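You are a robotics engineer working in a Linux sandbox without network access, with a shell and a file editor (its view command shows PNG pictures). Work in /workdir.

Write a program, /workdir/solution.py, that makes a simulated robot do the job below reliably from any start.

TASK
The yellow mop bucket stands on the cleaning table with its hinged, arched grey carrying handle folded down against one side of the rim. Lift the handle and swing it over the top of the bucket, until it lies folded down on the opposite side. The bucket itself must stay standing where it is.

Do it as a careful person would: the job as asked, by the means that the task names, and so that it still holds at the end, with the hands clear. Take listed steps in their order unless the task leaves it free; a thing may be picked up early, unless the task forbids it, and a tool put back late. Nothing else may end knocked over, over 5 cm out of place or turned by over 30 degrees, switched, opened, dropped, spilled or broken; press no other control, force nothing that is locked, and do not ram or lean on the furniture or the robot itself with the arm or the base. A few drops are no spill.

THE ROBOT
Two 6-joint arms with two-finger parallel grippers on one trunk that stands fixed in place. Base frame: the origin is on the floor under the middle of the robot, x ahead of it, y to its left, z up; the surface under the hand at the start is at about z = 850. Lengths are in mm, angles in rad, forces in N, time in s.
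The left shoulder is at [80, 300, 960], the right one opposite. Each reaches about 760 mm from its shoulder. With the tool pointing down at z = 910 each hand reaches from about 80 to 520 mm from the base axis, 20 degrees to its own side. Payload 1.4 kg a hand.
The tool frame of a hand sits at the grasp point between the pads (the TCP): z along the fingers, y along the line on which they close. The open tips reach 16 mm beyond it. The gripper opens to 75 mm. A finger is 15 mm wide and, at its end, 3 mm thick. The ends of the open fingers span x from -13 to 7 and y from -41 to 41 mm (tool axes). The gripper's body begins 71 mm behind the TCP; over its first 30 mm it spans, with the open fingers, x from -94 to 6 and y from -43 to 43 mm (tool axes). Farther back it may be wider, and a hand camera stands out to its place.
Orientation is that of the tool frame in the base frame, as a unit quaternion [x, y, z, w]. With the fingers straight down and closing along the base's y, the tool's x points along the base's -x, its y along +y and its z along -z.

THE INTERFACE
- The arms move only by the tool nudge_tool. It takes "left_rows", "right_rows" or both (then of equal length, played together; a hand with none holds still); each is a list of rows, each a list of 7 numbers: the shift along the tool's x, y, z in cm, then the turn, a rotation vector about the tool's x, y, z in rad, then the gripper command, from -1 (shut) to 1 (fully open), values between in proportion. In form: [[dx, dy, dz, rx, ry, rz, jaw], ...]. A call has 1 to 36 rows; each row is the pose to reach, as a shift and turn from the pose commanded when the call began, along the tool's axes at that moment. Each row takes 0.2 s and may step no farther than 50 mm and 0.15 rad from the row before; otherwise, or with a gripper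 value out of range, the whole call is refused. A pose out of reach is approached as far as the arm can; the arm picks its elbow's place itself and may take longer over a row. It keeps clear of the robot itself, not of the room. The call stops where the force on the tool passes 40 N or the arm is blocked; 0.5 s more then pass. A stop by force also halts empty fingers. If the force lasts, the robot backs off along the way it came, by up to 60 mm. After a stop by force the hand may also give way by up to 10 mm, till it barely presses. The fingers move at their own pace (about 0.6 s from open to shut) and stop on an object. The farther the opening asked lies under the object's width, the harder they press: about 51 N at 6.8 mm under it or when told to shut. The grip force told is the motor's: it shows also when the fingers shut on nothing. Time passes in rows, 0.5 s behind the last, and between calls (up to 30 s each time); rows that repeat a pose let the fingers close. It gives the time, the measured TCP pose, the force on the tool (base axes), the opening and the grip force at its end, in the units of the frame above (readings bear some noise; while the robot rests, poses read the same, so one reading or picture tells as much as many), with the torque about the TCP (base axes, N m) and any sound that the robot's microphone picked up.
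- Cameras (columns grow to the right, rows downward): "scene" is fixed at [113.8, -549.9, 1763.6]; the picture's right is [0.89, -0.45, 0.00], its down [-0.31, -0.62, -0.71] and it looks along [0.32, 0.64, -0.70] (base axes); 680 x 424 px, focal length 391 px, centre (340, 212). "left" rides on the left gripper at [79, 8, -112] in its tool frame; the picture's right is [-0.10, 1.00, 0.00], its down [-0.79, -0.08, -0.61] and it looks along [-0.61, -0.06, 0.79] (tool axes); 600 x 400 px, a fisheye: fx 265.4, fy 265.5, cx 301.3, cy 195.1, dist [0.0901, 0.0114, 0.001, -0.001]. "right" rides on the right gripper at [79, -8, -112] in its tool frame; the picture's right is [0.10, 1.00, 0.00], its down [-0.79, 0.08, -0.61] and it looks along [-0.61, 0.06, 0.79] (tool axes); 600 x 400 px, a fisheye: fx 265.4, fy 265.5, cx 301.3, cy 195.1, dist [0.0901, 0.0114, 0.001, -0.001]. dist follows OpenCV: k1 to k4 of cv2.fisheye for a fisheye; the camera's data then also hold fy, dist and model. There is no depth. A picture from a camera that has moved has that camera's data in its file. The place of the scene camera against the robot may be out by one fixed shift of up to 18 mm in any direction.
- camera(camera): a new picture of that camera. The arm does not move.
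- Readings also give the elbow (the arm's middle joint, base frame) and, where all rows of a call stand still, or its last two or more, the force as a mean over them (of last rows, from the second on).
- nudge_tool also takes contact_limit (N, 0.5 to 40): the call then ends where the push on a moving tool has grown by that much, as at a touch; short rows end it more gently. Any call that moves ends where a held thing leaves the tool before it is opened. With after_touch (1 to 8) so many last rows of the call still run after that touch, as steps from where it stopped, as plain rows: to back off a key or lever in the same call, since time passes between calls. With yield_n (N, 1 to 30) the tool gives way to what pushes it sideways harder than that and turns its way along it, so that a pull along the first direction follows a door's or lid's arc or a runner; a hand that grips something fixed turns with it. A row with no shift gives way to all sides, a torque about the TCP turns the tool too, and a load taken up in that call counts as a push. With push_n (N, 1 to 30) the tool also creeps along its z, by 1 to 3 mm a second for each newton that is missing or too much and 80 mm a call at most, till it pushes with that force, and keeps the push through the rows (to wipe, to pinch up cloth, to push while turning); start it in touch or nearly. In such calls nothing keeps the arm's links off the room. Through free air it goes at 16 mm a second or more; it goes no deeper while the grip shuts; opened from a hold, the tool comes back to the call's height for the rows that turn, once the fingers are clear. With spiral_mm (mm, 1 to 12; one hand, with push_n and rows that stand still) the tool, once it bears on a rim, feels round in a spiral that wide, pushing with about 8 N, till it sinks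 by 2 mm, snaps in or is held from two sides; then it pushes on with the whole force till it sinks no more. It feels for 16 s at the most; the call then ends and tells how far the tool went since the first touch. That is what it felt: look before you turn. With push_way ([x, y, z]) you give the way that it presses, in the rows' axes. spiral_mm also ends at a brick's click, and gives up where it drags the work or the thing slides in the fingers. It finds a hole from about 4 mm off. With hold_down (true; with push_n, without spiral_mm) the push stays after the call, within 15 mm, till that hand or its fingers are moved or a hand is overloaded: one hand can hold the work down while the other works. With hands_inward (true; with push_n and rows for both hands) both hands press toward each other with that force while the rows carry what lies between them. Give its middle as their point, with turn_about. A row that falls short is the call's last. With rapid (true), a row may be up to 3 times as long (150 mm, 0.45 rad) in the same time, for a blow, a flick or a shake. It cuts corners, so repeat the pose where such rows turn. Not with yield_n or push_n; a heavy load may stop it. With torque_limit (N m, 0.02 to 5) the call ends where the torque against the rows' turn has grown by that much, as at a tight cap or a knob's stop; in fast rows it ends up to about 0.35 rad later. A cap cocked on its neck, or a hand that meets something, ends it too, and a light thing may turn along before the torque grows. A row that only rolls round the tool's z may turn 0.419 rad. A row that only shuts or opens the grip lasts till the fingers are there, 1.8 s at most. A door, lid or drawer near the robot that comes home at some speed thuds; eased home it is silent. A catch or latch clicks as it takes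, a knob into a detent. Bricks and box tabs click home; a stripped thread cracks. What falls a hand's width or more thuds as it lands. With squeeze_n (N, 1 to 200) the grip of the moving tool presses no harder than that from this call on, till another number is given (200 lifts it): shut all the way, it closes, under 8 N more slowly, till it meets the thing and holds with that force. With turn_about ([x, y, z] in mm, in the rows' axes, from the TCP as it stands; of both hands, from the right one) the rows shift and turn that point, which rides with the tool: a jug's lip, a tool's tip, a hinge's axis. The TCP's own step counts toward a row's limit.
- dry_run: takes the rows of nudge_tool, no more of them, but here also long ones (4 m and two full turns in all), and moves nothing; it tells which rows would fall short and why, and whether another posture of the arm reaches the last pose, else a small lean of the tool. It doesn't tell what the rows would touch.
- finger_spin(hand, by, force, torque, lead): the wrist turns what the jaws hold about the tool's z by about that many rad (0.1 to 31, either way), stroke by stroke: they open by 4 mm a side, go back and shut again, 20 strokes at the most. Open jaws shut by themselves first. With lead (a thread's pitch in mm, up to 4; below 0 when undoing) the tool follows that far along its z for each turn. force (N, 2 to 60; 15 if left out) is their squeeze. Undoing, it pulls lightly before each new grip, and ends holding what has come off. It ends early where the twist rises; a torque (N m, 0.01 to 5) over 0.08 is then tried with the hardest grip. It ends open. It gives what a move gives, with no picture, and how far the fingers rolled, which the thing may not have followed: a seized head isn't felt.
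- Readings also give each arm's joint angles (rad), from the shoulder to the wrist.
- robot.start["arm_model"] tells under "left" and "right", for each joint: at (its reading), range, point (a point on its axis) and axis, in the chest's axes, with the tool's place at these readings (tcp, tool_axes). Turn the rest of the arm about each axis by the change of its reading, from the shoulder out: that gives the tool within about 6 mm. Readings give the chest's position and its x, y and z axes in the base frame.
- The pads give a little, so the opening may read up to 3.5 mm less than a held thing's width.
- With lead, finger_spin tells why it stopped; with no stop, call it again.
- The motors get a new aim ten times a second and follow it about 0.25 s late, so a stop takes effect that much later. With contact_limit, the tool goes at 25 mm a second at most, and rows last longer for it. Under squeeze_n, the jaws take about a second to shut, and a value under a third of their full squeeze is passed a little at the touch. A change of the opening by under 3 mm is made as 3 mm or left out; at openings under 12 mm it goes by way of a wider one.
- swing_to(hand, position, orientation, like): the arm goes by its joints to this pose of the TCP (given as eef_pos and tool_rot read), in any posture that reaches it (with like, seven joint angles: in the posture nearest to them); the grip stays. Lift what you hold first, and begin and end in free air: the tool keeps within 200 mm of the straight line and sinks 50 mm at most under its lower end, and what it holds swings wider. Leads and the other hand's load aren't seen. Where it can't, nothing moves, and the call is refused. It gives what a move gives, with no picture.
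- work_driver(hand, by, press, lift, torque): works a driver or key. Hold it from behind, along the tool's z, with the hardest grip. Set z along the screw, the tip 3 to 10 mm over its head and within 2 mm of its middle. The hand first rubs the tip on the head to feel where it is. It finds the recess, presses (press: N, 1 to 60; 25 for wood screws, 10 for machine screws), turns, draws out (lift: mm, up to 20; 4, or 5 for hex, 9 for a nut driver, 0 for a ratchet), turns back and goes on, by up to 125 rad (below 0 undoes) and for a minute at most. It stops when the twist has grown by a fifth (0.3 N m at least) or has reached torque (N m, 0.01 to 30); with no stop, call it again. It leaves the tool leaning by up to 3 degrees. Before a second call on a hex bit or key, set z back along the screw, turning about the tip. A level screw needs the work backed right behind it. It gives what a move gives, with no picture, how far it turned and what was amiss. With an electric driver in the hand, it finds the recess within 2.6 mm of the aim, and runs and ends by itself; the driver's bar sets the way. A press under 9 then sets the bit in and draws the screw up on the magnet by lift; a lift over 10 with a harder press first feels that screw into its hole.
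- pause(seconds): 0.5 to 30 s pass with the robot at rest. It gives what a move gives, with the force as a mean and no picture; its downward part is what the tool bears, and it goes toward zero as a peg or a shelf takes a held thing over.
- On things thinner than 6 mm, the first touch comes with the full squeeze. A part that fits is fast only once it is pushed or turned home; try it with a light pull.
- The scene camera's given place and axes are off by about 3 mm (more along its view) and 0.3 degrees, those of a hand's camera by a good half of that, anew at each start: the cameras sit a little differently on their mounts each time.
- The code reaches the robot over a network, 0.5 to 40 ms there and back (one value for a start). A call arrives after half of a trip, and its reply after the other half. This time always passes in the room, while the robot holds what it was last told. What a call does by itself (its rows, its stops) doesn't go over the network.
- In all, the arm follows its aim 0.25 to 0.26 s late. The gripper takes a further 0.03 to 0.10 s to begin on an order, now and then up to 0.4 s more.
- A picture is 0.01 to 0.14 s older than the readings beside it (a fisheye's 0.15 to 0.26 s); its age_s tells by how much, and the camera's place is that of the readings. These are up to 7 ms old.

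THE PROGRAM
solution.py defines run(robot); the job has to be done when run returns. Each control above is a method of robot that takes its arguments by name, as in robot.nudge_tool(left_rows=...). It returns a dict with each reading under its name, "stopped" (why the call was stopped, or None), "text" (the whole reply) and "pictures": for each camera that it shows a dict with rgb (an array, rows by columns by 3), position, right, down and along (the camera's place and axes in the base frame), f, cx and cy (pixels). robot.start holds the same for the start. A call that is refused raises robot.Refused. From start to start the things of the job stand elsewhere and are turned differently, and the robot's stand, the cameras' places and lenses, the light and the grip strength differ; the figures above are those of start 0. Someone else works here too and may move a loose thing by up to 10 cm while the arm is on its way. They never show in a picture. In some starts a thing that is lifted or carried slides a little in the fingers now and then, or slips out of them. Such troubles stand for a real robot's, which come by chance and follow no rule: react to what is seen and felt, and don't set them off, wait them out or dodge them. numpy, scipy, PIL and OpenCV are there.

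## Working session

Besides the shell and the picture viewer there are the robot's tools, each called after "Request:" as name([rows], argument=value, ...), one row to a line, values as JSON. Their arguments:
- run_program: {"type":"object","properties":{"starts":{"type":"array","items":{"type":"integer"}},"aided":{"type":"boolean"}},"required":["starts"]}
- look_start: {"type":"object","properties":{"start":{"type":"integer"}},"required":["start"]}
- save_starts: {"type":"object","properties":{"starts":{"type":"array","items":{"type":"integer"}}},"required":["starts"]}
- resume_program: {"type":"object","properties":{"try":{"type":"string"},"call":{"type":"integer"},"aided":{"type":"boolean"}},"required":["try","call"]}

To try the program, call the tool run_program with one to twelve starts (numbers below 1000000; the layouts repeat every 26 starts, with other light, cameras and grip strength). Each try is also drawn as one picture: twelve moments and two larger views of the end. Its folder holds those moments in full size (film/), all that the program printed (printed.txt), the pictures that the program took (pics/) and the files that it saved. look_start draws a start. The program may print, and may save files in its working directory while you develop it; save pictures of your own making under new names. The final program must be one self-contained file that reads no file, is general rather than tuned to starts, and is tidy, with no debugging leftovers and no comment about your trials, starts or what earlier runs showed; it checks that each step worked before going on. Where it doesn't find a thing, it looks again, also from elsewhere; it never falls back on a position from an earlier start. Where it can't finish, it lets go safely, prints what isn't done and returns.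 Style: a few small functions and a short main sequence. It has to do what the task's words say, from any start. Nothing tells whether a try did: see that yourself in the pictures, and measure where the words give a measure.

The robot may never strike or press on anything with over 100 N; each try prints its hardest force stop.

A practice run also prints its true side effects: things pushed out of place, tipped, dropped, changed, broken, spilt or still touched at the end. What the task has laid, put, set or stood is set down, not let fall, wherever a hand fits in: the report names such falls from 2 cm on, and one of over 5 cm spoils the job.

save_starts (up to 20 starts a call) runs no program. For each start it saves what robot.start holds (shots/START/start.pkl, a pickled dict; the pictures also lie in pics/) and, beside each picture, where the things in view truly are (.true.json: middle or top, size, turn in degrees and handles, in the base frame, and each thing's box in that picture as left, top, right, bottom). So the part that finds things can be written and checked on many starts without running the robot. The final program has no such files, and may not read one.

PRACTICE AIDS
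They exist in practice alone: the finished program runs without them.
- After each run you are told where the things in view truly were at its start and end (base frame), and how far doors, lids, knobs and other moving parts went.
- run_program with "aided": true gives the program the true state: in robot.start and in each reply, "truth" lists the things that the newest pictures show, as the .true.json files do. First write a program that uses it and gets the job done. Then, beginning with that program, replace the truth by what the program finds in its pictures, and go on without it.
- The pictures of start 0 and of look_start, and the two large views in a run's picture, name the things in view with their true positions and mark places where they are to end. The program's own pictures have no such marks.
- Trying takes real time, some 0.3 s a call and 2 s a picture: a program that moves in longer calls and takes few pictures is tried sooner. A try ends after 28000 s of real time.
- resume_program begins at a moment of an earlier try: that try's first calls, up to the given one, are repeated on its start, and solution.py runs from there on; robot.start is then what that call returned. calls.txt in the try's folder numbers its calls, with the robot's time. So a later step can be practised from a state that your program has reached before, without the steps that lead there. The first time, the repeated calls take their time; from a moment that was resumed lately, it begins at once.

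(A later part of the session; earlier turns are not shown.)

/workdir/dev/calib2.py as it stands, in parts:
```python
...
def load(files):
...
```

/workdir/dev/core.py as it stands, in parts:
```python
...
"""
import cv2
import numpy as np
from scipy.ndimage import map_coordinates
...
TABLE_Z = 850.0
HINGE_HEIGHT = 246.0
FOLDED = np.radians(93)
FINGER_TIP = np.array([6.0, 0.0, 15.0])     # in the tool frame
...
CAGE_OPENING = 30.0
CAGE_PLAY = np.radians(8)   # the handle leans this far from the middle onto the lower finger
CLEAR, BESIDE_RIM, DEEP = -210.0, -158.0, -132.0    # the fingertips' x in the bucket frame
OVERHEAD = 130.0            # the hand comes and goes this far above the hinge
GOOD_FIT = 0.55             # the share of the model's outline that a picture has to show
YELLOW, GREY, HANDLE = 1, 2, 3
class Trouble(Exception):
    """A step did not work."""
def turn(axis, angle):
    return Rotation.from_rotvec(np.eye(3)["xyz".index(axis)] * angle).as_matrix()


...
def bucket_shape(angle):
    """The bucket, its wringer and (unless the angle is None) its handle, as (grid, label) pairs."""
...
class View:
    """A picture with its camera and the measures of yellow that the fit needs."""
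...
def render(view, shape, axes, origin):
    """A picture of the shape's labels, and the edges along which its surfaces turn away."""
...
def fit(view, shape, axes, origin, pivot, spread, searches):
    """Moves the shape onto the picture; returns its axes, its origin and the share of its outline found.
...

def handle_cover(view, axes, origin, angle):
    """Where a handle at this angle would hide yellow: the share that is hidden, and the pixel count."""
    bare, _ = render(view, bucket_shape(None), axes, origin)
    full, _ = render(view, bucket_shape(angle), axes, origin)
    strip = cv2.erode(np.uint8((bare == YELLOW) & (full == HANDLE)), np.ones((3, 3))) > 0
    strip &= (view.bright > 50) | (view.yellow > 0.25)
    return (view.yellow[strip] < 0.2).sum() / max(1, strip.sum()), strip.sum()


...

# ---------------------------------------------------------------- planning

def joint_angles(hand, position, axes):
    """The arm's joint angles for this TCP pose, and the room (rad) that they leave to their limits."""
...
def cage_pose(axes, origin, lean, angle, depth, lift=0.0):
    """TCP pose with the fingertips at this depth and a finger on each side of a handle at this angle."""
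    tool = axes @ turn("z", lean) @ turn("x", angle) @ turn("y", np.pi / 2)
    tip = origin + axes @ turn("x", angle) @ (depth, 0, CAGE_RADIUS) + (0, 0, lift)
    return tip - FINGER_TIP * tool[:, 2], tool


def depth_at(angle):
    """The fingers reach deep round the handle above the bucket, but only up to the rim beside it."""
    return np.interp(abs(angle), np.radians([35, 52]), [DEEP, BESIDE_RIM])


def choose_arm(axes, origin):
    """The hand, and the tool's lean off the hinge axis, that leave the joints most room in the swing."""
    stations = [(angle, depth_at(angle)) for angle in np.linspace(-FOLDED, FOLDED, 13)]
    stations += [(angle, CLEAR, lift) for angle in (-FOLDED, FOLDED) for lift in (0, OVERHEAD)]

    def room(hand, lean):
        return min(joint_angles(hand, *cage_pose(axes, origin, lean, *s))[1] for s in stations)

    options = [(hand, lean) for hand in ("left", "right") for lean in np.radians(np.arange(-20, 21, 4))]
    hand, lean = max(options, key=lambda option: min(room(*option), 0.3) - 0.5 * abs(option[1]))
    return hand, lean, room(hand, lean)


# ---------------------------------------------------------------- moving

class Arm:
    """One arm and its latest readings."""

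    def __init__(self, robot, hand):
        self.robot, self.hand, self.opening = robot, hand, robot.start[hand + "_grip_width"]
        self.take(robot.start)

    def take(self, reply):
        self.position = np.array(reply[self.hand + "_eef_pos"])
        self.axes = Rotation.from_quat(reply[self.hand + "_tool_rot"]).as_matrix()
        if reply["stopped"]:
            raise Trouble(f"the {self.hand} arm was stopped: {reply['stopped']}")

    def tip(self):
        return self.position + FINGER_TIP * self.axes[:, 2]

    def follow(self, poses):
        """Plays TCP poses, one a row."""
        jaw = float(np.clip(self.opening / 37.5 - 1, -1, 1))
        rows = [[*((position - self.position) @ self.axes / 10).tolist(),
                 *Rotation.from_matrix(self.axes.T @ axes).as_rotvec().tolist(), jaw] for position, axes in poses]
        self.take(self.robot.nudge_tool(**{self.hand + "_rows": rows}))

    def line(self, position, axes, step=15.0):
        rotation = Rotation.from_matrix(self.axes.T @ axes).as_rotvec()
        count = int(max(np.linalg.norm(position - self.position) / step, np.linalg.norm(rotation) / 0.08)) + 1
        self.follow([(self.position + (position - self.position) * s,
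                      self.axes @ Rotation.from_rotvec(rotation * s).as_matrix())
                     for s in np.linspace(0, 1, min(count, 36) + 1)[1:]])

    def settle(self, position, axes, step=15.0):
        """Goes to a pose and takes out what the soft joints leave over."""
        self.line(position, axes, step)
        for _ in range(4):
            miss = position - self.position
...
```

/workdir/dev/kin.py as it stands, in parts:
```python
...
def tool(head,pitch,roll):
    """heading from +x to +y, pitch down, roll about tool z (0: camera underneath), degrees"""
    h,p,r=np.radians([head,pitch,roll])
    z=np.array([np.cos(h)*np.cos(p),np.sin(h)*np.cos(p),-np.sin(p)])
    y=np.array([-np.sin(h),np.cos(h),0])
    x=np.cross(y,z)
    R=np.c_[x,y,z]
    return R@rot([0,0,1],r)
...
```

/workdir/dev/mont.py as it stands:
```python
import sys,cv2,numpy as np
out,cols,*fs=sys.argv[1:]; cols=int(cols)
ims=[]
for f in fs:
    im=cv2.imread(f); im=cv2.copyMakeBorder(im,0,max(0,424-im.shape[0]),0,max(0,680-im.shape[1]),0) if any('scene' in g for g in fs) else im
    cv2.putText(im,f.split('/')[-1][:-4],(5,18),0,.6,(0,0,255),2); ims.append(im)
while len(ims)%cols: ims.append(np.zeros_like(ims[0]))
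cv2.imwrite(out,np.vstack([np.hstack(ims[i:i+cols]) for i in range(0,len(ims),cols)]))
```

```bash
cd /workdir/dev && python3 - <<'E'
s=open('core.py').read()
a=s.index("def handle_cover"); b=s.index("# ---------------------------------------------------------------- planning")
s=s[:a]+'''def lies_folded(view, axes, origin, side):
    """Whether the handle hides the yellow behind its resting place on this side (1 right, -1 left)."""
    bare, _ = render(view, bucket_shape(None), axes, origin)
    full, _ = render(view, bucket_shape(side * FOLDED), axes, origin)
    strip = cv2.erode(np.uint8((bare == YELLOW) & (full == HANDLE)), np.ones((3, 3))) > 0
    strip &= (view.bright > 50) | (view.yellow > 0.25)
    return (view.yellow[strip] < 0.2).sum() > 0.7 * max(20, strip.sum())


def locate(view, tilt):
    """The bucket's axes and origin, its handle's side and the fit's share, for a camera out by tilt (rad)."""
    middle = np.array([550.0, 0.0, TABLE_Z + HINGE_HEIGHT])
    spread = (tilt, tilt, 0.4, 300, 300, 8 + 300 * tilt)
    fits = [fit(view, bucket_shape(None), turn("z", yaw), middle, middle, spread, (200, 60, 16))
            for yaw in (-0.7, 0.0, 0.7)]
    axes, origin, _ = max(fits, key=lambda f: f[2])
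    near = 1 if axes[:, 1] @ (view.place - origin) < 0 else -1
    side = near if lies_folded(view, axes, origin, near) else -near
    axes, origin, share = fit(view, bucket_shape(side * FOLDED), axes, origin, origin, spread, ())
    return turn("z", np.arctan2(axes[1, 0], axes[0, 0])), np.r_[origin[:2], middle[2]], side, share


'''+s[b:]
s=s.replace("return tip - FINGER_TIP * tool[:, 2], tool","return tip - tool @ FINGER_TIP, tool")
a=s.index("    hand, lean = max(options")
s=s[:a]+'''    hand, lean = max(options, key=lambda option: min(room(*option), 0.3) - 0.5 * abs(option[1]))
    if room(hand, lean) < -0.1:
        raise Trouble("the handle's arc is out of reach")
    return hand, lean


# ---------------------------------------------------------------- moving

class Arm:
    """One arm and its latest readings."""

    def __init__(self, robot, hand):
        self.robot, self.hand, self.mirror = robot, hand, 1 if hand == "left" else -1
        self.take(robot.start)

    def take(self, reply):
        self.position = np.array(reply[self.hand + "_eef_pos"])
        self.axes = Rotation.from_quat(reply[self.hand + "_tool_rot"]).as_matrix()
        if reply["stopped"]:
            raise Trouble(f"the {self.hand} arm was stopped ({reply['stopped']})")

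    def tip(self):
        return self.position + self.axes @ FINGER_TIP

    def follow(self, poses):
        """Plays TCP poses, one a row, with the fingers set to the cage's opening."""
        rows = [[*((position - self.position) @ self.axes / 10).tolist(),
                 *Rotation.from_matrix(self.axes.T @ axes).as_rotvec().tolist(), CAGE_OPENING / 37.5 - 1]
                for position, axes in poses]
        self.take(self.robot.nudge_tool(**{self.hand + "_rows": rows}))

    def line(self, position, axes, step=15.0):
        rotation = Rotation.from_matrix(self.axes.T @ axes).as_rotvec()
        count = int(max(np.linalg.norm(position - self.position) / step, np.linalg.norm(rotation) / 0.08)) + 1
        self.follow([(self.position + (position - self.position) * s,
                      self.axes @ Rotation.from_rotvec(rotation * s).as_matrix())
                     for s in np.linspace(0, 1, min(count, 36) + 1)[1:]])

    def settle(self, position, axes, step=15.0):
        """Goes to a pose and takes out what the soft joints leave over."""
        self.line(position, axes, step)
        for _ in range(5):
            miss = position - self.position
            if np.linalg.norm(miss) < 2:
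                return
            self.line(self.position + 0.7 * miss, self.axes)
        if np.linalg.norm(position - self.position) > 7:
            raise Trouble(f"the {self.hand} hand falls short of its aim")

    def swing(self, position, axes):
        self.take(self.robot.swing_to(hand=self.hand, position=position.tolist(),
                                      orientation=Rotation.from_matrix(axes).as_quat().tolist(),
                                      like=joint_angles(self.hand, position, axes)[0].tolist()))

    def rise(self):
        """Draws the hand up and back from the table."""
        self.line(np.array([290, 335 * self.mirror, TABLE_Z + 130]), self.axes, 25)

    def park(self):
        """Folds the arm low on its own side, out of the scene camera's way."""
        heading = turn("z", 0.9 * self.mirror)
        self.swing(heading @ (290, 0, 0) + (60, 300 * self.mirror, TABLE_Z + 190), heading @ turn("y", 1.75))

    def stand_by(self):
        """Holds the hand high beside the bucket, with its camera turned toward it."""
        self.swing(np.array([310, 340 * self.mirror, TABLE_Z + 420]), turn("y", 1.75) @ turn("z", 1.4 * self.mirror))


# ---------------------------------------------------------------- the job

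def picture(robot, camera):
    return View(robot.camera(camera=camera)["pictures"][camera])


def find_bucket(robot, arms):
    """The bucket's axes and origin and its handle's side, from the scene camera or else from a hand's."""
    *found, share = locate(picture(robot, "scene"), 0.005)
    for arm in arms.values():
        if share < GOOD_FIT:
            arm.stand_by()
            *found, share = locate(picture(robot, arm.hand), 0.05)
            arm.park()
    if share < GOOD_FIT:
        raise Trouble("the bucket isn't found")
    return found


class Swing:
    """One arm's way round the bucket. origin is the hinge's place as this arm reads it just now."""

    def __init__(self, arm, axes, origin, lean):
        self.arm, self.axes, self.origin, self.lean = arm, axes, origin, lean
        self.seen_axes = axes       # as the hand's camera has them, which is some degrees out
        self.carried = None         # the hand's angle while it bears the handle

    def pose(self, angle, depth=None, lift=0.0):
        return cage_pose(self.axes, self.origin, self.lean, angle, depth_at(angle) if depth is None else depth, lift)

    def look(self, handle, leeway):
        """Fits the bucket, its handle at this angle, to a new picture of the hand and corrects origin.

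        Returns the sides on which the handle is seen lying, or None if no fit lies within leeway (mm).
        """
        view, tip = picture(self.arm.robot, self.arm.hand), self.arm.tip()
        guess = tip + self.seen_axes @ self.axes.T @ (self.origin - tip)
        spread = (0.002 * leeway,) * 3 + (0.3 * leeway,) * 3
        fits = [fit(view, bucket_shape(handle), self.seen_axes, guess, tip, spread, searches)
                for searches in ((), (2 * leeway, 16))]
        axes, seen, share = max(fits, key=lambda f: f[2])
        origin = tip + self.axes @ axes.T @ (seen - tip)
        DEBUG(self, handle, fits, axes, seen, origin, tip)
        twist = Rotation.from_matrix(axes @ self.axes.T).magnitude()
        if share < GOOD_FIT or np.linalg.norm(origin - self.origin) > leeway or twist > 0.25:
            return None
        self.origin, self.seen_axes = origin, axes
        return [side for side in (1, -1) if lies_folded(view, axes, seen, side)]

    def sees_handle(self, side, leeway=16):
        """Whether the handle lies folded on this side; the bucket has to be where it is expected."""
        sides = self.look(side * FOLDED, leeway)
        if sides is None:
            raise Trouble("the bucket isn't where it was seen")
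        return side in sides

    def find_handle(self, likely):
        """Hovers over one side and, if need be, the other; returns the side where the handle lies."""
        for side in (likely, -likely):
            self.arm.swing(*self.pose(side * FOLDED, CLEAR, OVERHEAD))
            if self.sees_handle(side, 50):
                return side
        raise Trouble("the handle isn't found")

    def take_handle(self, side):
        """Comes down before the bucket and slides a finger over and one under the handle."""
        for depth, lift, step in ((CLEAR, 60, 15), (CLEAR, 0, 15), (BESIDE_RIM - 22, 0, 8), (BESIDE_RIM, 0, 5)):
            self.arm.settle(*self.pose(side * FOLDED, depth, lift), step)
            if not self.sees_handle(side):
                raise Trouble("the handle is no longer in its place")
        self.carried = side * FOLDED

    def arc(self, angle):
        """Rolls on to this angle; a finger that catches on the rim is drawn back a little."""
        count = int(abs(angle - self.carried) / 0.05) + 1
        self.arm.follow([self.pose(a) for a in np.linspace(self.carried, angle, count + 1)[1:]])
        self.carried = angle
        DEBUG2(self, angle)
        for _ in range(3):
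            position, axes = self.pose(angle)
            if abs(angle) < BY_RIM or abs(position[2] - self.arm.position[2]) < 13:
                return
            self.origin = self.origin - 3 * self.axes[:, 0]
            self.arm.line(self.arm.position - 3 * self.axes[:, 0], self.arm.axes)
        raise Trouble("a finger is caught on the rim")

    def carry_over(self, side):
        """Lifts the handle, leads it over the top and lowers it, looking at each station."""
        for angle in side * np.radians([81, 67, 52, 25, -5, -32, -44, -53, -61, -71, -82, -93]):
            self.arc(angle)
            sides = self.look(np.clip(angle + np.sign(angle) * CAGE_PLAY, -FOLDED, FOLDED), 16)
            if sides and np.sign(angle) in sides and 0.7 < abs(angle) < 1.2:
                self.carried = None
                raise Trouble("the handle isn't on the fingers")
        self.arm.settle(*self.pose(-side * FOLDED), 5)
        self.carried = None
        self.arm.line(*self.pose(-side * FOLDED, CLEAR), 8)
        if not self.sees_handle(-side):
            raise Trouble("the handle isn't lying on the other side")

    def leave(self):
        """Lowers the handle if the hand still bears it, then takes the hand out, up and away."""
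        if self.carried is not None:
            with suppress(Trouble):
                self.arc(np.copysign(FOLDED, self.carried))
        for axis, goal, way in ((0, CLEAR, -1), (2, OVERHEAD, 1)):
            missing = goal - (self.arm.tip() - self.origin) @ self.axes[:, axis]
            if way * missing > 10:
                self.arm.line(self.arm.position + missing * self.axes[:, axis], self.arm.axes)
        self.arm.stand_by()
        self.arm.park()


def run(robot):
    arms = {hand: Arm(robot, hand) for hand in ("left", "right")}
    first_side = None
    for _ in range(TRIES):
        try:
            for arm in arms.values():
                if arm.position[2] < TABLE_Z + 100:
                    arm.rise()
                    arm.park()
            axes, origin, likely = find_bucket(robot, arms)
            hand, lean = choose_arm(axes, origin)
            print(origin.round(), likely, hand, np.degrees(lean).round())  # DEBUG
            swing = Swing(arms[hand], axes, origin, lean)
            try:
                swing.arm.stand_by()
                side = swing.find_handle(likely)
                first_side = first_side or side
                if side == first_side:
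                    swing.take_handle(side)
                    swing.carry_over(side)
            finally:
                swing.leave()
            print("The handle lies folded down on the other side.")
            return
        except (Trouble, robot.Refused) as trouble:
            print("Set back:", trouble)
    print("Not done: the handle has not been laid down on the other side.")
'''
s=s.replace("import cv2\n","from contextlib import suppress\n\nimport cv2\n")
s=s.replace("GOOD_FIT =","BY_RIM = np.radians(52)     # from this angle on, the fingers pass beside the rim\nTRIES = 5\nGOOD_FIT =")
s=s.replace("np.radians([35, 52]), [DEEP, BESIDE_RIM]","[BY_RIM - 0.3, BY_RIM], [DEEP, BESIDE_RIM]")
open('core.py','w').write(s)
E
cat > hook.py <<'E'


np.set_printoptions(precision=1, suppress=True, linewidth=200)
def _clear(t):
    g=np.array([t[0]/186.8**2,t[1]/136.5**2]); k=np.hypot(t[0]/186.8,t[1]/136.5)
    return (k-1)*k/np.linalg.norm(g)
def DEBUG(s, handle, fits, axes, seen, origin, tip):
    t=(tip-seen)@axes
    print("  look %4.0f share %.2f %.2f"%(np.degrees(handle),fits[0][2],fits[1][2]),"shift",(origin-s.origin)@s.axes,"tip",t,"ang %.0f clr %.1f"%(np.degrees(np.arctan2(-t[1],t[2])),_clear([t[0],np.hypot(t[1],t[2])])),
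          "rot",np.degrees(Rotation.from_matrix(axes@s.axes.T).as_rotvec()))
def DEBUG2(s, angle):
    print("  arc %4.0f lag"%np.degrees(angle),(s.arm.position-s.pose(angle)[0])@s.axes)
_run = run
def run(robot):
    import pickle
    log=[robot.start]
    class W:
        start=robot.start; Refused=robot.Refused
        def __getattr__(s,n):
            def f(**k):
                r=getattr(robot,n)(**k); log.append(r)
                for t in r.get('truth',[]) or []:
                    if t['name']=='mop bucket handle' and n=='camera': print('     truth #%d'%(len(log)-1),k['camera'],t['now'],t['pivot'],t['axis'][1])
                return r
            return f
    try: _run(W())
    finally: pickle.dump(log,open('log.pkl','wb'))
E
cat > t1.py <<'E'
import time,kin
from core import *
np.set_printoptions(precision=2,suppress=True,linewidth=200)
for i in range(26):
    s,t=kin.load(i); t0=time.time(); v=View(s['pictures']['scene']); A,o,side,share=locate(v,.005); h=t['mop bucket handle']
    hand,lean=choose_arm(A,o)
    print(i,o-h['pivot'],np.degrees(np.arctan2(A[1,0],A[0,0])-np.arctan2(h['axis'][1],h['axis'][0])).round(1),side,round(share,2),round(time.time()-t0,1),hand,round(np.degrees(lean)))
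for hand,m in(('left',1),('right',-1)):
    print(joint_angles(hand,np.array([310,340*m,1270]),turn('y',1.75)@turn('z',1.4*m)), (turn('y',1.75)@turn('z',1.4*m))@(-.61,0,.79))
E
python3 t1.py
```

```text
0 [ 2.04 -8.86  0.  ] 0.0 1 0.88 0.6 left 0
1 [  3.99 -14.34   0.  ] 0.2 1 0.76 0.5 right 0
2 [-13.52  -4.45   0.  ] 0.6 1 0.9 0.5 left 0
3 [-1.14 -0.56  0.  ] -0.1 1 0.79 0.6 left 0
4 [ -9.98 -10.04   0.  ] -0.3 1 0.82 0.5 right 0
5 [-5.52 -0.2   0.  ] 0.0 1 0.67 0.5 right 0
6 [-0.35 -4.14  0.  ] -0.2 1 0.75 0.5 right 8
7 [-7.21 -7.01  0.  ] -0.6 1 0.75 0.5 right 4
8 [ -9.1  -18.07   0.  ] -0.0 1 0.78 0.4 left 0
9 [ 4.17 -1.98  0.  ] -0.0 1 0.86 0.5 left 0
10 [-2.44  4.45  0.  ] -0.1 1 0.74 0.5 right 0
11 [3.33 6.59 0.  ] 0.5 1 0.84 0.5 left 0
12 [ -6.1  -12.97   0.  ] 0.0 1 0.8 0.5 right 0
13 [-18.87   5.26   0.  ] 0.0 1 0.69 0.5 left 0
14 [-7.22 -0.18  0.  ] -0.1 1 0.88 0.5 left 0
15 [ 0.29 14.04  0.  ] 0.3 1 0.81 0.5 left 0
16 [ 0.37 12.14  0.  ] -0.4 1 0.79 0.5 left 0
17 [-4.44 -0.75  0.  ] -0.0 1 0.74 0.5 right 0
18 [-4.86  3.65  0.  ] 0.0 -1 0.43 0.5 right 16
19 [-5.48 -3.96  0.  ] 0.2 1 0.77 0.5 right 0
20 [10.74 -6.28  0.  ] -0.7 1 0.79 0.5 right 0
21 [-7.93  0.84  0.  ] 0.1 1 0.87 0.5 left 0
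22 [ 5.52 -7.03  0.  ] -0.2 1 0.77 0.4 right 0
23 [ 4.31 11.98  0.  ] 0.0 1 0.77 0.4 left 0
24 [5.52 6.16 0.  ] 0.9 1 0.84 0.4 left -4
25 [-9.71  2.55  0.  ] -1.9 1 0.84 0.5 right 4
(array([ 0.05, -0.79,  0.  ,  1.84,  0.7 ,  1.62, -1.39]), np.float64(0.658201210633359)) [ 0.8  -0.6  -0.04]
(array([ 0.05, -0.79,  0.  ,  1.84,  0.7 ,  1.62, -1.39]), np.float64(0.658201210633359)) [ 0.8   0.6  -0.04]
```

```bash
cd /workdir/dev && cat core.py hook.py > ../solution.py && python3 -c "
import ast;ast.parse(open('../solution.py').read())"
```

```text
(no output)
```

Request:
run_program(starts=[18,7,21,4], aided=true)

```text
start 18: the program ran to its end; ended at 53 s after 53 calls; force stops 0; side effects: none; picture: runs/007_start18/film.png
truly, at the start (base frame, mm): mop bucket handle middle [490.0, -4.0, 1091.0], turned to 93.0 degrees (shut 93.0, open -93.0); sponge middle [490.0, 450.0, 866.0]; mop bucket middle [487.0, 89.0, 995.0], turned 2.0 degrees; spray bottle middle [690.0, -200.0, 985.0], turned -90.0 degrees; water jug middle [730.0, 400.0, 922.0], turned -90.0 degrees; spray bottle trigger middle [690.0, -163.0, 1075.0], turned to -0.0 degrees (shut 0.0, open 20.0)
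truly, at the end (base frame, mm): mop bucket handle middle [484.0, 182.0, 1091.0], turned to -93.0 degrees (shut 93.0, open -93.0); sponge middle [490.0, 450.0, 866.0]
truly, parts that move: mop bucket handle turns from 93 (shut) to -93 (open) degrees: 93 at the start, -93 to 93 on the way, -93 at the end; spray bottle trigger turns from 0 (shut) to 20 (open) degrees: -0 at the start, -0 to -0 on the way, -0 at the end
 0.77 shift [-4.9  4.3  0.9] tip [-150.4  -81.6    2.9] ang 88 clr 0.5 rot [ 4.2 -0.2  0.9]
  arc   67 lag [-1.1 -1.7  0.5]
     truth #25 right 73.6 [487.0, 89.0, 1096.0] 0.03
  look   75 share 0.91 0.91 shift [0.1 5.1 0.4] tip [-159.2  -80.5   31.4] ang 69 clr 10.0 rot [ 4.1 -0.  -1.2]
  arc   52 lag [-0.3 -2.1  4.5]
     truth #27 right 55.0 [487.0, 89.0, 1096.0] 0.03
  look   60 share 0.93 0.93 shift [ 1.6  1.6 -0.2] tip [-159.8  -66.7   54.2] ang 51 clr 10.2 rot [ 4.6  0.2 -1.5]
  arc   25 lag [-0.6 -0.9  5.4]
     truth #29 right 28.0 [487.0, 89.0, 1096.0] 0.03
  look   33 share 0.90 0.89 shift [-2.   0.8 -1.6] tip [-130.6  -35.4   79.6] ang 24 clr -8.4 rot [ 4.3 -0.1 -0.4]
  arc   -5 lag [ 0.2 -0.1  2.9]
     truth #31 right -0.6 [487.0, 89.0, 1096.0] 0.03
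  look  -13 share 0.42 0.71 shift [ 0.1 -0.  -2.2] tip [-131.9    6.9   84.8] ang -5 clr -9.3 rot [4.6 0.6 1.4]
  arc  -32 lag [-0.4  1.4 -0.8]
     truth #33 right -36.7 [487.0, 89.0, 1096.0] 0.03
  look  -40 share 0.37 0.72 shift [ 0.5  0.3 -5.4] tip [-132.9   43.7   72.5] ang -31 clr -9.0 rot [4.3 1.4 0.7]
  arc  -44 lag [ 1.   0.6 -0.5]
     truth #35 right -51.8 [487.0, 89.0, 1096.0] 0.03
  look  -52 share 0.78 0.73 shift [-0.2  1.5 -0.8] tip [-144.7   54.6   57.8] ang -43 clr -5.0 rot [4.7 1.1 0.6]
  arc  -53 lag [-0.4  0.3  1. ]
     truth #37 right -62.5 [487.0, 89.0, 1096.0] 0.03
  look  -61 share 0.89 0.89 shift [ 4.7  3.8 -1.9] tip [-163.    60.4   51. ] ang -50 clr 7.9 rot [4.2 1.9 0.1]
  arc  -61 lag [-1.3 -0.8 -1.5]
     truth #39 right -73.2 [487.0, 89.0, 1096.0] 0.03
  look  -69 share 0.81 0.81 shift [ 2.7  1.8 -1.7] tip [-162.    67.3   39. ] ang -60 clr 6.3 rot [ 3.2  2.5 -1.6]
  arc  -71 lag [ 0.  -0.9  0.9]
     truth #41 right -82.1 [487.0, 89.0, 1096.0] 0.03
  look  -79 share 0.72 0.74 shift [ 1.5 -0.6  0.4] tip [-159.5   75.3   26.5] ang -71 clr 5.7 rot [ 3.2  2.2 -2.9]
  arc  -82 lag [-0.2  1.4  4.9]
     truth #43 right -88.8 [487.0, 89.0, 1096.0] 0.03
  look  -90 share 0.88 0.88 shift [-1.8 -2.6  0.8] tip [-156.4   83.2   15.4] ang -80 clr 6.8 rot [ 4.5  0.9 -2.7]
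  arc  -93 lag [0.8 1.4 3.5]
     truth #45 right -93.0 [487.0, 89.0, 1096.0] 0.03
  look  -93 share 0.87 0.87 shift [-3.6 -3.8 -0.8] tip [-153.5   85.1    0. ] ang -90 clr 5.1 rot [ 4.9  1.  -1.8]
     truth #50 right -93.0 [487.0, 89.0, 1096.0] 0.03
  look  -93 share 0.88 0.88 shift [-4.5  0.6  0.5] tip [-205.1   80.2   -6.2] ang -94 clr 42.1 rot [ 5.3  1.4 -0.6]
The handle lies folded down on the other side.

start 7: the program ran to its end; ended at 56 s after 58 calls; force stops 0; side effects: none; picture: runs/007_start7/film.png
truly, at the start (base frame, mm): mop bucket handle middle [545.0, 50.0, 1091.0], turned to 93.0 degrees (shut 93.0, open -93.0); sponge middle [490.0, 500.0, 866.0]; mop bucket middle [526.0, 141.0, 995.0], turned 12.0 degrees; spray bottle middle [690.0, -150.0, 985.0], turned -90.0 degrees; spray bottle trigger middle [690.0, -113.0, 1075.0], turned to -0.0 degrees (shut 0.0, open 20.0)
truly, at the end (base frame, mm): mop bucket handle middle [507.0, 232.0, 1091.0], turned to -93.0 degrees (shut 93.0, open -93.0); sponge middle [490.0, 500.0, 866.0]
truly, parts that move: mop bucket handle turns from 93 (shut) to -93 (open) degrees: 93 at the start, -93 to 93 on the way, -93 at the end; spray bottle trigger turns from 0 (shut) to 20 (open) degrees: -0 at the start, -0 to -0 on the way, -0 at the end
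, 1096.0] 0.21
  look   89 share 0.89 0.87 shift [-4.6  2.5 -2.3] tip [-152.1  -82.6    7.4] ang 85 clr 2.6 rot [3.5 3.2 3.3]
  arc   67 lag [-0.1 -0.6 -0.2]
     truth #27 right 76.4 [526.0, 141.0, 1096.0] 0.21
  look   75 share 0.85 0.86 shift [ 1.2  0.1 -0.3] tip [-159.2  -74.5   31.4] ang 67 clr 6.2 rot [4.4 4.9 3.3]
  arc   52 lag [-2.8 -1.9  8. ]
     truth #29 right 57.9 [526.0, 141.0, 1096.0] 0.21
  look   60 share 0.87 0.89 shift [-2.2  3.1  1.6] tip [-158.6  -67.9   56. ] ang 51 clr 10.8 rot [3.9 3.1 1.1]
  arc   25 lag [ 0.7 -1.1  5.8]
     truth #31 right 29.3 [526.0, 141.0, 1096.0] 0.2
  look   33 share 0.87 0.87 shift [ 0.6 -0.5 -1.5] tip [-131.9  -34.4   79.9] ang 23 clr -7.7 rot [3.9 2.5 1.4]
  arc   -5 lag [-0.4  0.   3.8]
     truth #33 right -0.0 [526.0, 141.0, 1096.0] 0.2
  look  -13 share 0.77 0.76 shift [ 0.7 -2.6  0.9] tip [-133.     9.7   82.7] ang -7 clr -9.9 rot [3.9 1.9 2.6]
  arc  -32 lag [-0.1  1.5 -3.8]
     truth #35 right -41.8 [526.0, 141.0, 1096.0] 0.2
  look  -40 share 0.95 0.95 shift [ 1.5 -0.1 -1.1] tip [-133.6   44.1   65.1] ang -34 clr -13.1 rot [3.3 2.1 2.1]
  arc  -44 lag [0.4 0.6 1.8]
     truth #37 right -51.9 [526.0, 141.0, 1096.0] 0.2
  look  -52 share 0.89 0.89 shift [2.5 0.9 1.4] tip [-147.9   55.2   57.9] ang -44 clr -2.4 rot [3.5 2.4 2.6]
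  arc  -53 lag [0.7 0.5 1.2]
     truth #39 right -60.9 [526.0, 141.0, 1096.0] 0.2
  look  -61 share 0.84 0.85 shift [-2.7 -1.4 -1.5] tip [-154.6   65.8   50.9] ang -52 clr 4.5 rot [3.6 2.5 2.5]
  arc  -61 lag [-0.4  0.  -1.8]
     truth #41 right -71.2 [526.0, 141.0, 1096.0] 0.2
  look  -69 share 0.75 0.75 shift [0.1 0.6 1.2] tip [-158.4   69.5   35.8] ang -63 clr 3.9 rot [3.6 2.6 0.7]
  arc  -71 lag [ 0.2 -0.8 -0.1]
     truth #43 right -79.7 [526.0, 141.0, 1096.0] 0.2
  look  -79 share 0.84 0.84 shift [-2.4 -3.   0.2] tip [-155.3   77.7   25.7] ang -72 clr 4.1 rot [4.  2.4 1.6]
  arc  -82 lag [0.4 0.2 4.1]
     truth #45 right -87.5 [526.0, 141.0, 1096.0] 0.2
  look  -90 share 0.56 0.52 shift [4.7 2.5 0.3] tip [-162.3   76.9   15. ] ang -79 clr 6.8 rot [3.  2.4 2.7]
  arc  -93 lag [-1.   0.8  4.4]
     truth #47 right -93.0 [526.0, 141.0, 1096.0] 0.2
  look  -93 share 0.87 0.87 shift [-1.8 -2.8  0. ] tip [-157.2   83.5    0.2] ang -90 clr 6.6 rot [3.7 2.4 2.5]
     truth #55 right -93.0 [526.0, 141.0, 1096.0] 0.2
  look  -93 share 0.84 0.81 shift [-2.6 -0.   2. ] tip [-204.6   79.8   -3.9] ang -93 clr 41.3 rot [3.9 2.7 2.5]
The handle lies folded down on the other side.

start 21: the program ran to its end; ended at 51 s after 52 calls; force stops 0; side effects: none; picture: runs/007_start21/film.png
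truly, at the start (base frame, mm): mop bucket handle middle [554.0, 47.0, 1091.0], turned to 93.0 degrees (shut 93.0, open -93.0); sponge middle [540.0, 500.0, 866.0]; mop bucket middle [579.0, 136.0, 995.0], turned -16.0 degrees; spray bottle middle [740.0, -150.0, 985.0], turned -90.0 degrees; spray bottle trigger middle [740.0, -113.0, 1075.0], turned to -0.0 degrees (shut 0.0, open 20.0)
truly, at the end (base frame, mm): mop bucket handle middle [604.0, 225.0, 1091.0], turned to -93.0 degrees (shut 93.0, open -93.0); sponge middle [540.0, 500.0, 866.0]
truly, parts that move: mop bucket handle turns from 93 (shut) to -93 (open) degrees: 93 at the start, -93 to 93 on the way, -93 at the end; spray bottle trigger turns from 0 (shut) to 20 (open) degrees: -0 at the start, -0 to -0 on the way, -0 at the end
 0.8] tip [-155.2  -81.     7.1] ang 85 clr 3.6 rot [-2.3 -1.8 -0.7]
  arc   67 lag [ 0.  -2.2 -2.8]
     truth #23 left 78.6 [579.0, 136.0, 1096.0] -0.27
  look   75 share 0.61 0.61 shift [-0.2 -1.6  1.1] tip [-157.7  -74.4   27.3] ang 70 clr 4.1 rot [-1.6 -1.1  1. ]
  arc   52 lag [-0.3 -0.3  0.7]
     truth #25 left 61.2 [579.0, 136.0, 1096.0] -0.27
  look   60 share 0.81 0.83 shift [ 3.4 -1.4  1.2] tip [-161.7  -62.    48.8] ang 52 clr 6.7 rot [-0.9 -0.7  0.5]
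  arc   25 lag [-1.3  2.6  3.8]
     truth #27 left 31.6 [579.0, 136.0, 1096.0] -0.27
  look   33 share 0.93 0.75 shift [-1.   3.7  2.4] tip [-132.3  -34.8   74. ] ang 25 clr -11.6 rot [-1.3 -1.7 -0.8]
  arc   -5 lag [0.8 1.6 2.2]
     truth #29 left 1.0 [579.0, 136.0, 1096.0] -0.27
  look  -13 share 0.79 0.80 shift [-0.1 -1.4  1.6] tip [-131.1   10.    80.5] ang -7 clr -12.9 rot [-0.2 -2.3  0.1]
  arc  -32 lag [-2.3  1.7  5.8]
     truth #31 left -35.3 [579.0, 136.0, 1096.0] -0.27
  look  -40 share 0.80 0.78 shift [-1.7  2.4 -0.2] tip [-132.5   41.8   73.9] ang -29 clr -9.0 rot [ 0.2 -2.7 -0.6]
  arc  -44 lag [ 3.   2.4 -7.9]
     truth #33 left -54.0 [579.0, 136.0, 1096.0] -0.27
  look  -52 share 0.79 0.81 shift [5.1 4.2 0.4] tip [-148.1   53.8   49. ] ang -48 clr -7.4 rot [ 0.2 -2.4 -0.5]
  arc  -53 lag [-0.4 -1.3 -0.1]
     truth #35 left -59.4 [579.0, 136.0, 1096.0] -0.27
  look  -61 share 0.91 0.91 shift [-4.1 -1.9 -0.8] tip [-154.4   64.6   48.8] ang -53 clr 2.8 rot [ 0.8 -2.7 -0.8]
  arc  -61 lag [-0.9 -0.9  3.3]
     truth #37 left -64.8 [579.0, 136.0, 1096.0] -0.27
  look  -69 share 0.61 0.61 shift [-3.1 -2.  -0.5] tip [-155.7   71.1   42.7] ang -59 clr 5.2 rot [ 1.  -3.4  0. ]
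  arc  -71 lag [ 0.   1.  -0.4]
     truth #39 left -76.8 [579.0, 136.0, 1096.0] -0.27
  look  -79 share 0.71 0.71 shift [-2.8 -1.7 -0.7] tip [-155.2   78.3   26.4] ang -71 clr 4.6 rot [ 1.2 -3.8  0.5]
  arc  -82 lag [-0.1 -0.6  0.1]
     truth #41 left -87.7 [579.0, 136.0, 1096.0] -0.27
  look  -90 share 0.63 0.63 shift [ 0.8 -0.9  0.8] tip [-158.9   79.5   10.4] ang -83 clr 5.6 rot [ 1.4 -4.2  1.5]
  arc  -93 lag [ 0.6 -0.8  4.4]
     truth #43 left -93.0 [579.0, 136.0, 1096.0] -0.27
  look  -93 share 0.94 0.94 shift [-3.3  0.5 -2.7] tip [-154.2   78.5    3.1] ang -88 clr 1.0 rot [ 1.2 -3.2 -0. ]
     truth #49 left -93.0 [579.0, 136.0, 1096.0] -0.27
  look  -93 share 0.81 0.81 shift [ 2.2 -2.3 -1. ] tip [-211.3   83.3    4. ] ang -87 clr 48.8 rot [ 1.6 -1.7  0.7]
The handle lies folded down on the other side.

start 4: the program ran to its end; ended at 53 s after 67 calls; force stops 0; side effects: none; picture: runs/007_start4/film.png
truly, at the start (base frame, mm): mop bucket handle middle [541.0, -14.0, 1091.0], turned to 93.0 degrees (shut 93.0, open -93.0); sponge middle [490.0, 450.0, 866.0]; mop bucket middle [519.0, 76.0, 995.0], turned 14.0 degrees; spray bottle middle [690.0, -200.0, 985.0], turned -90.0 degrees; water jug middle [730.0, 400.0, 922.0], turned -90.0 degrees; spray bottle trigger middle [690.0, -163.0, 1075.0], turned to -0.0 degrees (shut 0.0, open 20.0)
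truly, at the end (base frame, mm): mop bucket handle middle [497.0, 166.0, 1091.0], turned to -93.0 degrees (shut 93.0, open -93.0); sponge middle [490.0, 450.0, 866.0]; mop bucket middle [519.0, 76.0, 995.0], turned 14.0 degrees
truly, parts that move: mop bucket handle turns from 93 (shut) to -93 (open) degrees: 93 at the start, -93 to 93 on the way, -93 at the end; spray bottle trigger turns from 0 (shut) to 20 (open) degrees: -0 at the start, -0 to -0 on the way, -0 at the end
24
  look   33 share 0.83 0.83 shift [-0.8 -0.3  0.1] tip [-132.2  -33.8   77. ] ang 24 clr -9.9 rot [ 1.4  2.9 -0.2]
  arc   -5 lag [0.  0.7 2. ]
     truth #30 right -0.1 [519.0, 76.0, 1096.0] 0.24
  look  -13 share 0.76 0.75 shift [ 0.3 -0.8  0.9] tip [-132.2    8.7   80.8] ang -6 clr -12.0 rot [1.7 2.7 1. ]
  arc  -32 lag [ 0.   1.2 -0.9]
     truth #32 right -40.1 [519.0, 76.0, 1096.0] 0.24
  look  -40 share 0.77 0.77 shift [5.1 3.3 1.4] tip [-137.1   40.3   65.5] ang -32 clr -12.1 rot [1.6 2.4 1.5]
  arc  -44 lag [1.1 0.7 5.1]
     truth #34 right -50.2 [519.0, 76.0, 1096.0] 0.24
  look  -52 share 0.84 0.84 shift [-2.2 -1.   0.3] tip [-142.5   57.4   62.4] ang -43 clr -2.6 rot [1.6 2.3 1.1]
  arc  -53 lag [1.5 0.2 1.8]
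     truth #36 right -60.0 [519.0, 76.0, 1096.0] 0.24
  look  -61 share 0.85 0.85 shift [-1.7 -1.3  0.2] tip [-154.8   65.5   49.8] ang -53 clr 4.1 rot [1.5 2.2 0.7]
  arc  -61 lag [-0.6  0.4 -0.1]
     truth #38 right -68.6 [519.0, 76.0, 1096.0] 0.24
  look  -69 share 0.82 0.82 shift [0.4 0.3 0. ] tip [-159.    70.1   38.6] ang -61 clr 5.5 rot [1.7 2.2 0.5]
  arc  -71 lag [-0.6 -0.3 -2.2]
     truth #40 right -79.2 [519.0, 76.0, 1096.0] 0.24
  look  -79 share 0.87 0.87 shift [-1.7 -0.5 -0.9] tip [-157.    75.7   24.7] ang -72 clr 3.8 rot [1.5 2.3 0.1]
  arc  -82 lag [ 0.4 -0.7  1.7]
     truth #42 right -88.3 [519.0, 76.0, 1096.0] 0.24
  look  -90 share 0.69 0.69 shift [3.2 1.8 0.6] tip [-160.8   76.7   12.2] ang -81 clr 5.3 rot [1.8 2.1 0.7]
  arc  -93 lag [-1.2  0.4  3.1]
     truth #44 right -93.0 [519.0, 76.0, 1096.0] 0.24
  look  -93 share 0.85 0.85 shift [-3.3 -0.9 -0.9] tip [-156.    81.1   -0.2] ang -90 clr 4.1 rot [1.8 1.8 0.6]
     truth #52 right -93.0 [519.0, 76.0, 1096.0] 0.24
  look  -93 share 0.80 0.78 shift [ 3.  -1.   2.3] tip [-211.5   84.    -2.4] ang -92 clr 49.3 rot [1.3 2.5 1.2]
Set back: it found no way there; nothing moved
     truth #54 scene -93.0 [519.0, 76.0, 1096.0] 0.24
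[ 509.   66. 1096.] -1 right 0.0
Set back: it found no way there; nothing moved
     truth #56 scene -93.0 [519.0, 76.0, 1096.0] 0.24
[ 509.   66. 1096.] -1 right 0.0
Set back: it found no way there; nothing moved
     truth #57 scene -93.0 [519.0, 76.0, 1096.0] 0.24
[ 509.   66. 1096.] -1 right 0.0
Set back: it found no way there; nothing moved
     truth #58 scene -93.0 [519.0, 76.0, 1096.0] 0.24
[ 509.   67. 1096.] -1 right 0.0
Set back: it found no way there; nothing moved
Not done: the handle has not been laid down on the other side.
```

```bash
cd /workdir && tail -22 runs/007_start4/calls.txt | cut -c1-260; python3 - <<'E'
import pickle,numpy as np
log=pickle.load(open('runs/007_start4/log.pkl','rb'))
for k in (6,7,8,9,52,53,54,55):
    r=log[k]
    if 'clock' in r: print(k,r['right_eef_pos'],r['right_joint angles'],r['left_joint angles'], r['text'][:200].replace('\n',' '))
E
head -24 runs/007_start18/printed.txt; python3 dev/mont.py /tmp/m.png 2 $(ls runs/007_start18/pics/*right.png | sed -n 6,9p)
```

```text
37 37.0 s nudge_tool
38 37.0 s camera
39 38.5 s nudge_tool
40 38.5 s camera
41 40.0 s nudge_tool
42 40.0 s camera
43 41.5 s nudge_tool
44 41.5 s camera
45 42.4 s nudge_tool
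46 43.1 s nudge_tool
47 43.8 s nudge_tool
48 44.5 s nudge_tool
49 45.2 s nudge_tool
50 45.9 s nudge_tool
51 47.9 s nudge_tool
52 47.9 s camera
53 50.3 s nudge_tool
54 50.3 s camera
55 52.0 s nudge_tool
56 52.0 s camera
57 52.5 s camera
58 52.9 s camera
6 [310.7, -338.3, 1268.4] [0.026, -0.798, 0.0, 1.852, 0.691, 1.581, -1.391] [-0.894, -0.922, 0.0, 2.7, -0.028, 1.571, -0.003] clock: 8.0 left_eef_pos: [241.5, 526.5, 1041.7] left_tool_rot: [-0.331, 0.693, 0.278, 0.578] left_wrist_force: [0.9, 0.3, 0.3] left_ft_torque: [0.0, 0.0, 0.0] left_grip_width: 29.5 left_grasp_force: 0
7 [309.6, -71.8, 1223.0] [0.977, -0.67, 0.0, 2.262, -0.017, 2.311, 1.618] [-0.894, -0.922, 0.0, 2.7, -0.028, 1.571, -0.003] clock: 9.8 left_eef_pos: [241.4, 526.5, 1041.6] left_tool_rot: [-0.331, 0.693, 0.278, 0.578] left_wrist_force: [1.4, 0.8, 0.8] left_ft_torque: [0.0, 0.05, -0.04] left_grip_width: 29.5 left_grasp_force
9 [339.8, -64.7, 1144.4] [0.876, -0.569, 0.0, 2.548, -0.415, 2.215, 1.623] [-0.894, -0.922, 0.0, 2.702, -0.028, 1.571, -0.003] clock: 11.7 left_eef_pos: [241.4, 526.5, 1041.6] left_tool_rot: [-0.331, 0.692, 0.278, 0.577] left_wrist_force: [1.9, -0.1, 2.2] left_ft_torque: [-0.02, 0.01, -0.02] left_grip_width: 29.5 left_grasp_f
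53 [292.0, 107.0, 1217.7] [1.426, 0.264, 0.0, 1.545, -0.234, 2.759, -1.616] [-0.895, -0.923, 0.0, 2.704, -0.028, 1.573, -0.002] clock: 50.3 left_eef_pos: [241.2, 526.7, 1040.3] left_tool_rot: [-0.332, 0.693, 0.278, 0.577] left_wrist_force: [1.1, 0.9, 0.4] left_ft_torque: [-0.05, -0.01, -0.05] left_grip_width: 29.5 left_grasp_f
55 [269.0, 101.2, 1223.6] [1.48, 0.23, 0.0, 1.569, -0.243, 2.812, -1.625] [-0.897, -0.923, 0.0, 2.704, -0.028, 1.571, -0.002] clock: 52.0 left_eef_pos: [241.1, 526.8, 1040.3] left_tool_rot: [-0.332, 0.693, 0.278, 0.576] left_wrist_force: [1.0, 1.5, 0.4] left_ft_torque: [0.0, 0.02, 0.0] left_grip_width: 29.5 left_grasp_force:
     truth #5 scene 93.0 [487.0, 89.0, 1096.0] 0.03
[ 482.   92. 1096.] 1 right 16.0
     truth #8 right 93.0 [487.0, 89.0, 1096.0] 0.03
  look   93 share 0.83 0.83 shift [  4.  -15.5  14.5] tip [-214.1  -65.8  114.6] ang 30 clr 80.0 rot [ 4.9 -0.2  3.5]
     truth #12 right 93.0 [487.0, 89.0, 1096.0] 0.03
  look   93 share 0.87 0.87 shift [-3.4  0.9  3.6] tip [-207.   -80.6   51.5] ang 57 clr 52.0 rot [4.8 0.4 2.7]
     truth #15 right 93.0 [487.0, 89.0, 1096.0] 0.03
  look   93 share 0.84 0.82 shift [-2.3  2.9 -0.8] tip [-207.1  -83.    -2.3] ang 92 clr 45.1 rot [5.1 0.8 2.6]
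     truth #18 right 93.0 [487.0, 89.0, 1096.0] 0.03
  look   93 share 0.91 0.91 shift [2.2 0.7 2.4] tip [-182.5  -80.3   -5.1] ang 94 clr 23.7 rot [5.  0.6 2.1]
     truth #21 right 93.0 [487.0, 89.0, 1096.0] 0.03
  look   93 share 0.93 0.93 shift [-0.2  0.7 -1.2] tip [-157.3  -80.8   -3.3] ang 92 clr 4.8 rot [4.7 0.2 1.8]
  arc   81 lag [ 2.7  1.7 -8.3]
     truth #23 right 92.2 [487.0, 89.0, 1096.0] 0.03
  look   89 share 0.77 0.77 shift [-4.9  4.3  0.9] tip [-150.4  -81.6    2.9] ang 88 clr 0.5 rot [ 4.2 -0.2  0.9]
  arc   67 lag [-1.1 -1.7  0.5]
     truth #25 right 73.6 [487.0, 89.0, 1096.0] 0.03
  look   75 share 0.91 0.91 shift [0.1 5.1 0.4] tip [-159.2  -80.5   31.4] ang 69 clr 10.0 rot [ 4.1 -0.  -1.2]
  arc   52 lag [-0.3 -2.1  4.5]
     truth #27 right 55.0 [487.0, 89.0, 1096.0] 0.03
  look   60 share 0.93 0.93 shift [ 1.6  1.6 -0.2] tip [-159.8  -66.7   54.2] ang 51 clr 10.2 rot [ 4.6  0.2 -1.5]
  arc   25 lag [-0.6 -0.9  5.4]
     truth #29 right 28.0 [487.0, 89.0, 1096.0] 0.03
  look   33 share 0.90 0.89 shift [-2.   0.8 -1.6] tip [-130.6  -35.4   79.6] ang 24 clr -8.4 rot [ 4.3 -0.1 -0.4]
```

View /tmp/m.png

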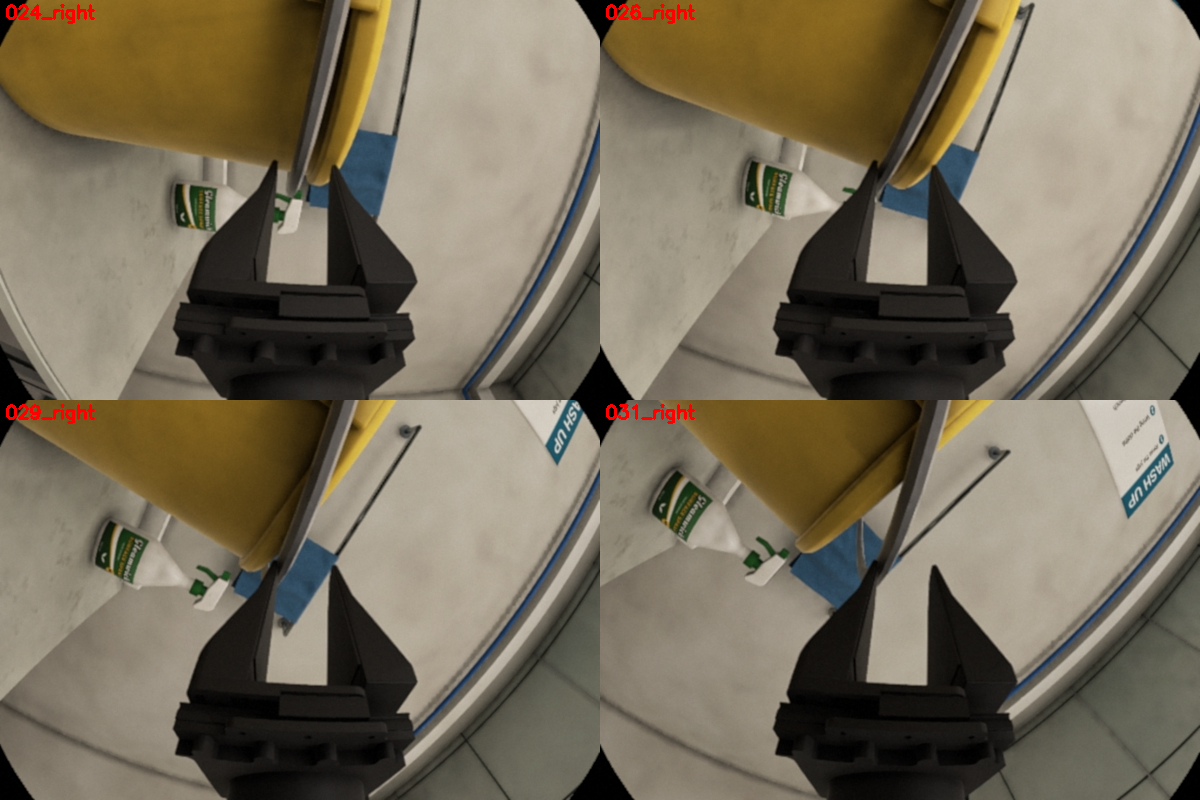

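```bash
cd /workdir/dev && python3 - <<'E'
import pickle,numpy as np,kin
from core import *
np.set_printoptions(precision=2,suppress=True,linewidth=200)
idx=[0,1,3,4,5,6]
for f,hand in(('007_start4','right'),('007_start18','right'),('007_start7','right')):
    log=pickle.load(open(f'../runs/{f}/log.pkl','rb')); a=kin.Arm(log[0],hand)
    L=[r for r in log if 'clock' in r]
    r=log[53] if f=='007_start4' else L[-3]
    q0=np.array(r[hand+'_joint angles'])[idx]; q1=np.array([ 0.05, -0.79,  1.84,  0.7 ,  1.62, -1.39]); print(f,q0)
    for s in np.linspace(0,1,6):
        p,R,P,A=a.fk(q0+(q1-q0)*s,True); print('  ',p.round(),P[2].round(),P[4].round())
    print(L[-2]['text'][-300:],L[-2]['clock']-L[-3]['clock'])
E
```

```text
007_start4 [ 1.43  0.26  1.54 -0.23  2.76 -1.62]
   [ 292.  107. 1217.] [  73. -212. 1215.] [ 120.  111. 1254.]
   [ 377.   15. 1257.] [  74. -269. 1224.] [ 206.   28. 1299.]
   [ 418.  -95. 1282.] [  46. -316. 1221.] [ 250.  -73. 1330.]
   [ 414. -201. 1292.] [  -2. -342. 1206.] [ 249. -170. 1349.]
   [ 374. -286. 1287.] [ -58. -340. 1181.] [ 213. -248. 1354.]
   [ 310. -339. 1270.] [-107. -308. 1146.] [ 155. -295. 1345.]
th: 30.0
right_grasp_force: 0.0
right_joint angles: [1.426, 0.264, 0.0, 1.545, -0.234, 2.759, -1.616]
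right_elbow: [73.1, -212.1, 1214.9]
right joints allow a turn about the tool's z of: [3.665, -0.349]
chest position: [0.1, 0.1, 960.0]
chest axes: [[1.0, 0.0, 0.0], [0.0, 1.0, 0.0], [0.0, 0.0, 1.0]] 2.3999999999999986
007_start18 [ 1.52  0.45  1.23 -0.1   2.79 -1.62]
   [ 253.  168. 1232.] [  66. -165. 1198.] [  81.  159. 1270.]
   [ 363.   67. 1278.] [  84. -231. 1219.] [ 191.   70. 1319.]
   [ 419.  -59. 1304.] [  65. -294. 1224.] [ 249.  -44. 1352.]
   [ 420. -182. 1310.] [  15. -334. 1213.] [ 254. -156. 1367.]
   [ 377. -280. 1298.] [ -49. -339. 1186.] [ 216. -244. 1364.]
   [ 310. -339. 1270.] [-107. -308. 1146.] [ 155. -295. 1345.]
 3.2]
right_ft_torque: [-0.04, -0.04, 0.0]
right_grip_width: 30.5
right_grasp_force: 0.0
right_joint angles: [0.051, -0.787, 0.0, 1.834, 0.689, 1.621, -1.4]
right_elbow: [-106.9, -308.2, 1146.0]
chest position: [0.0, -0.1, 960.0]
chest axes: [[1.0, -0.0001, 0.0], [0.0001, 1.0, 0.0], [0.0, 0.0, 1.0]] 1.6999999999999957
007_start7 [ 1.43  0.51  1.18 -0.13  2.73 -1.62]
   [ 298.  172. 1225.] [  81. -152. 1190.] [ 126.  168. 1262.]
   [ 395.   63. 1275.] [  94. -222. 1216.] [ 223.   70. 1316.]
   [ 439.  -65. 1304.] [  71. -287. 1224.] [ 269.  -47. 1352.]
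   [ 430. -188. 1312.] [  18. -328. 1214.] [ 264. -160. 1368.]
   [ 381. -283. 1300.] [ -48. -336. 1188.] [ 220. -246. 1366.]
   [ 310. -339. 1269.] [-107. -308. 1146.] [ 155. -295. 1345.]
]
right_ft_torque: [-0.07, -0.19, -0.05]
right_grip_width: 30.4
right_grasp_force: 0.1
right_joint angles: [0.049, -0.784, 0.0, 1.833, 0.689, 1.625, -1.403]
right_elbow: [-105.9, -308.0, 1146.9]
chest position: [-0.2, 0.0, 959.8]
chest axes: [[1.0, -0.0001, 0.0], [0.0001, 1.0, 0.0], [0.0, 0.0, 1.0]] 1.6999999999999957
```

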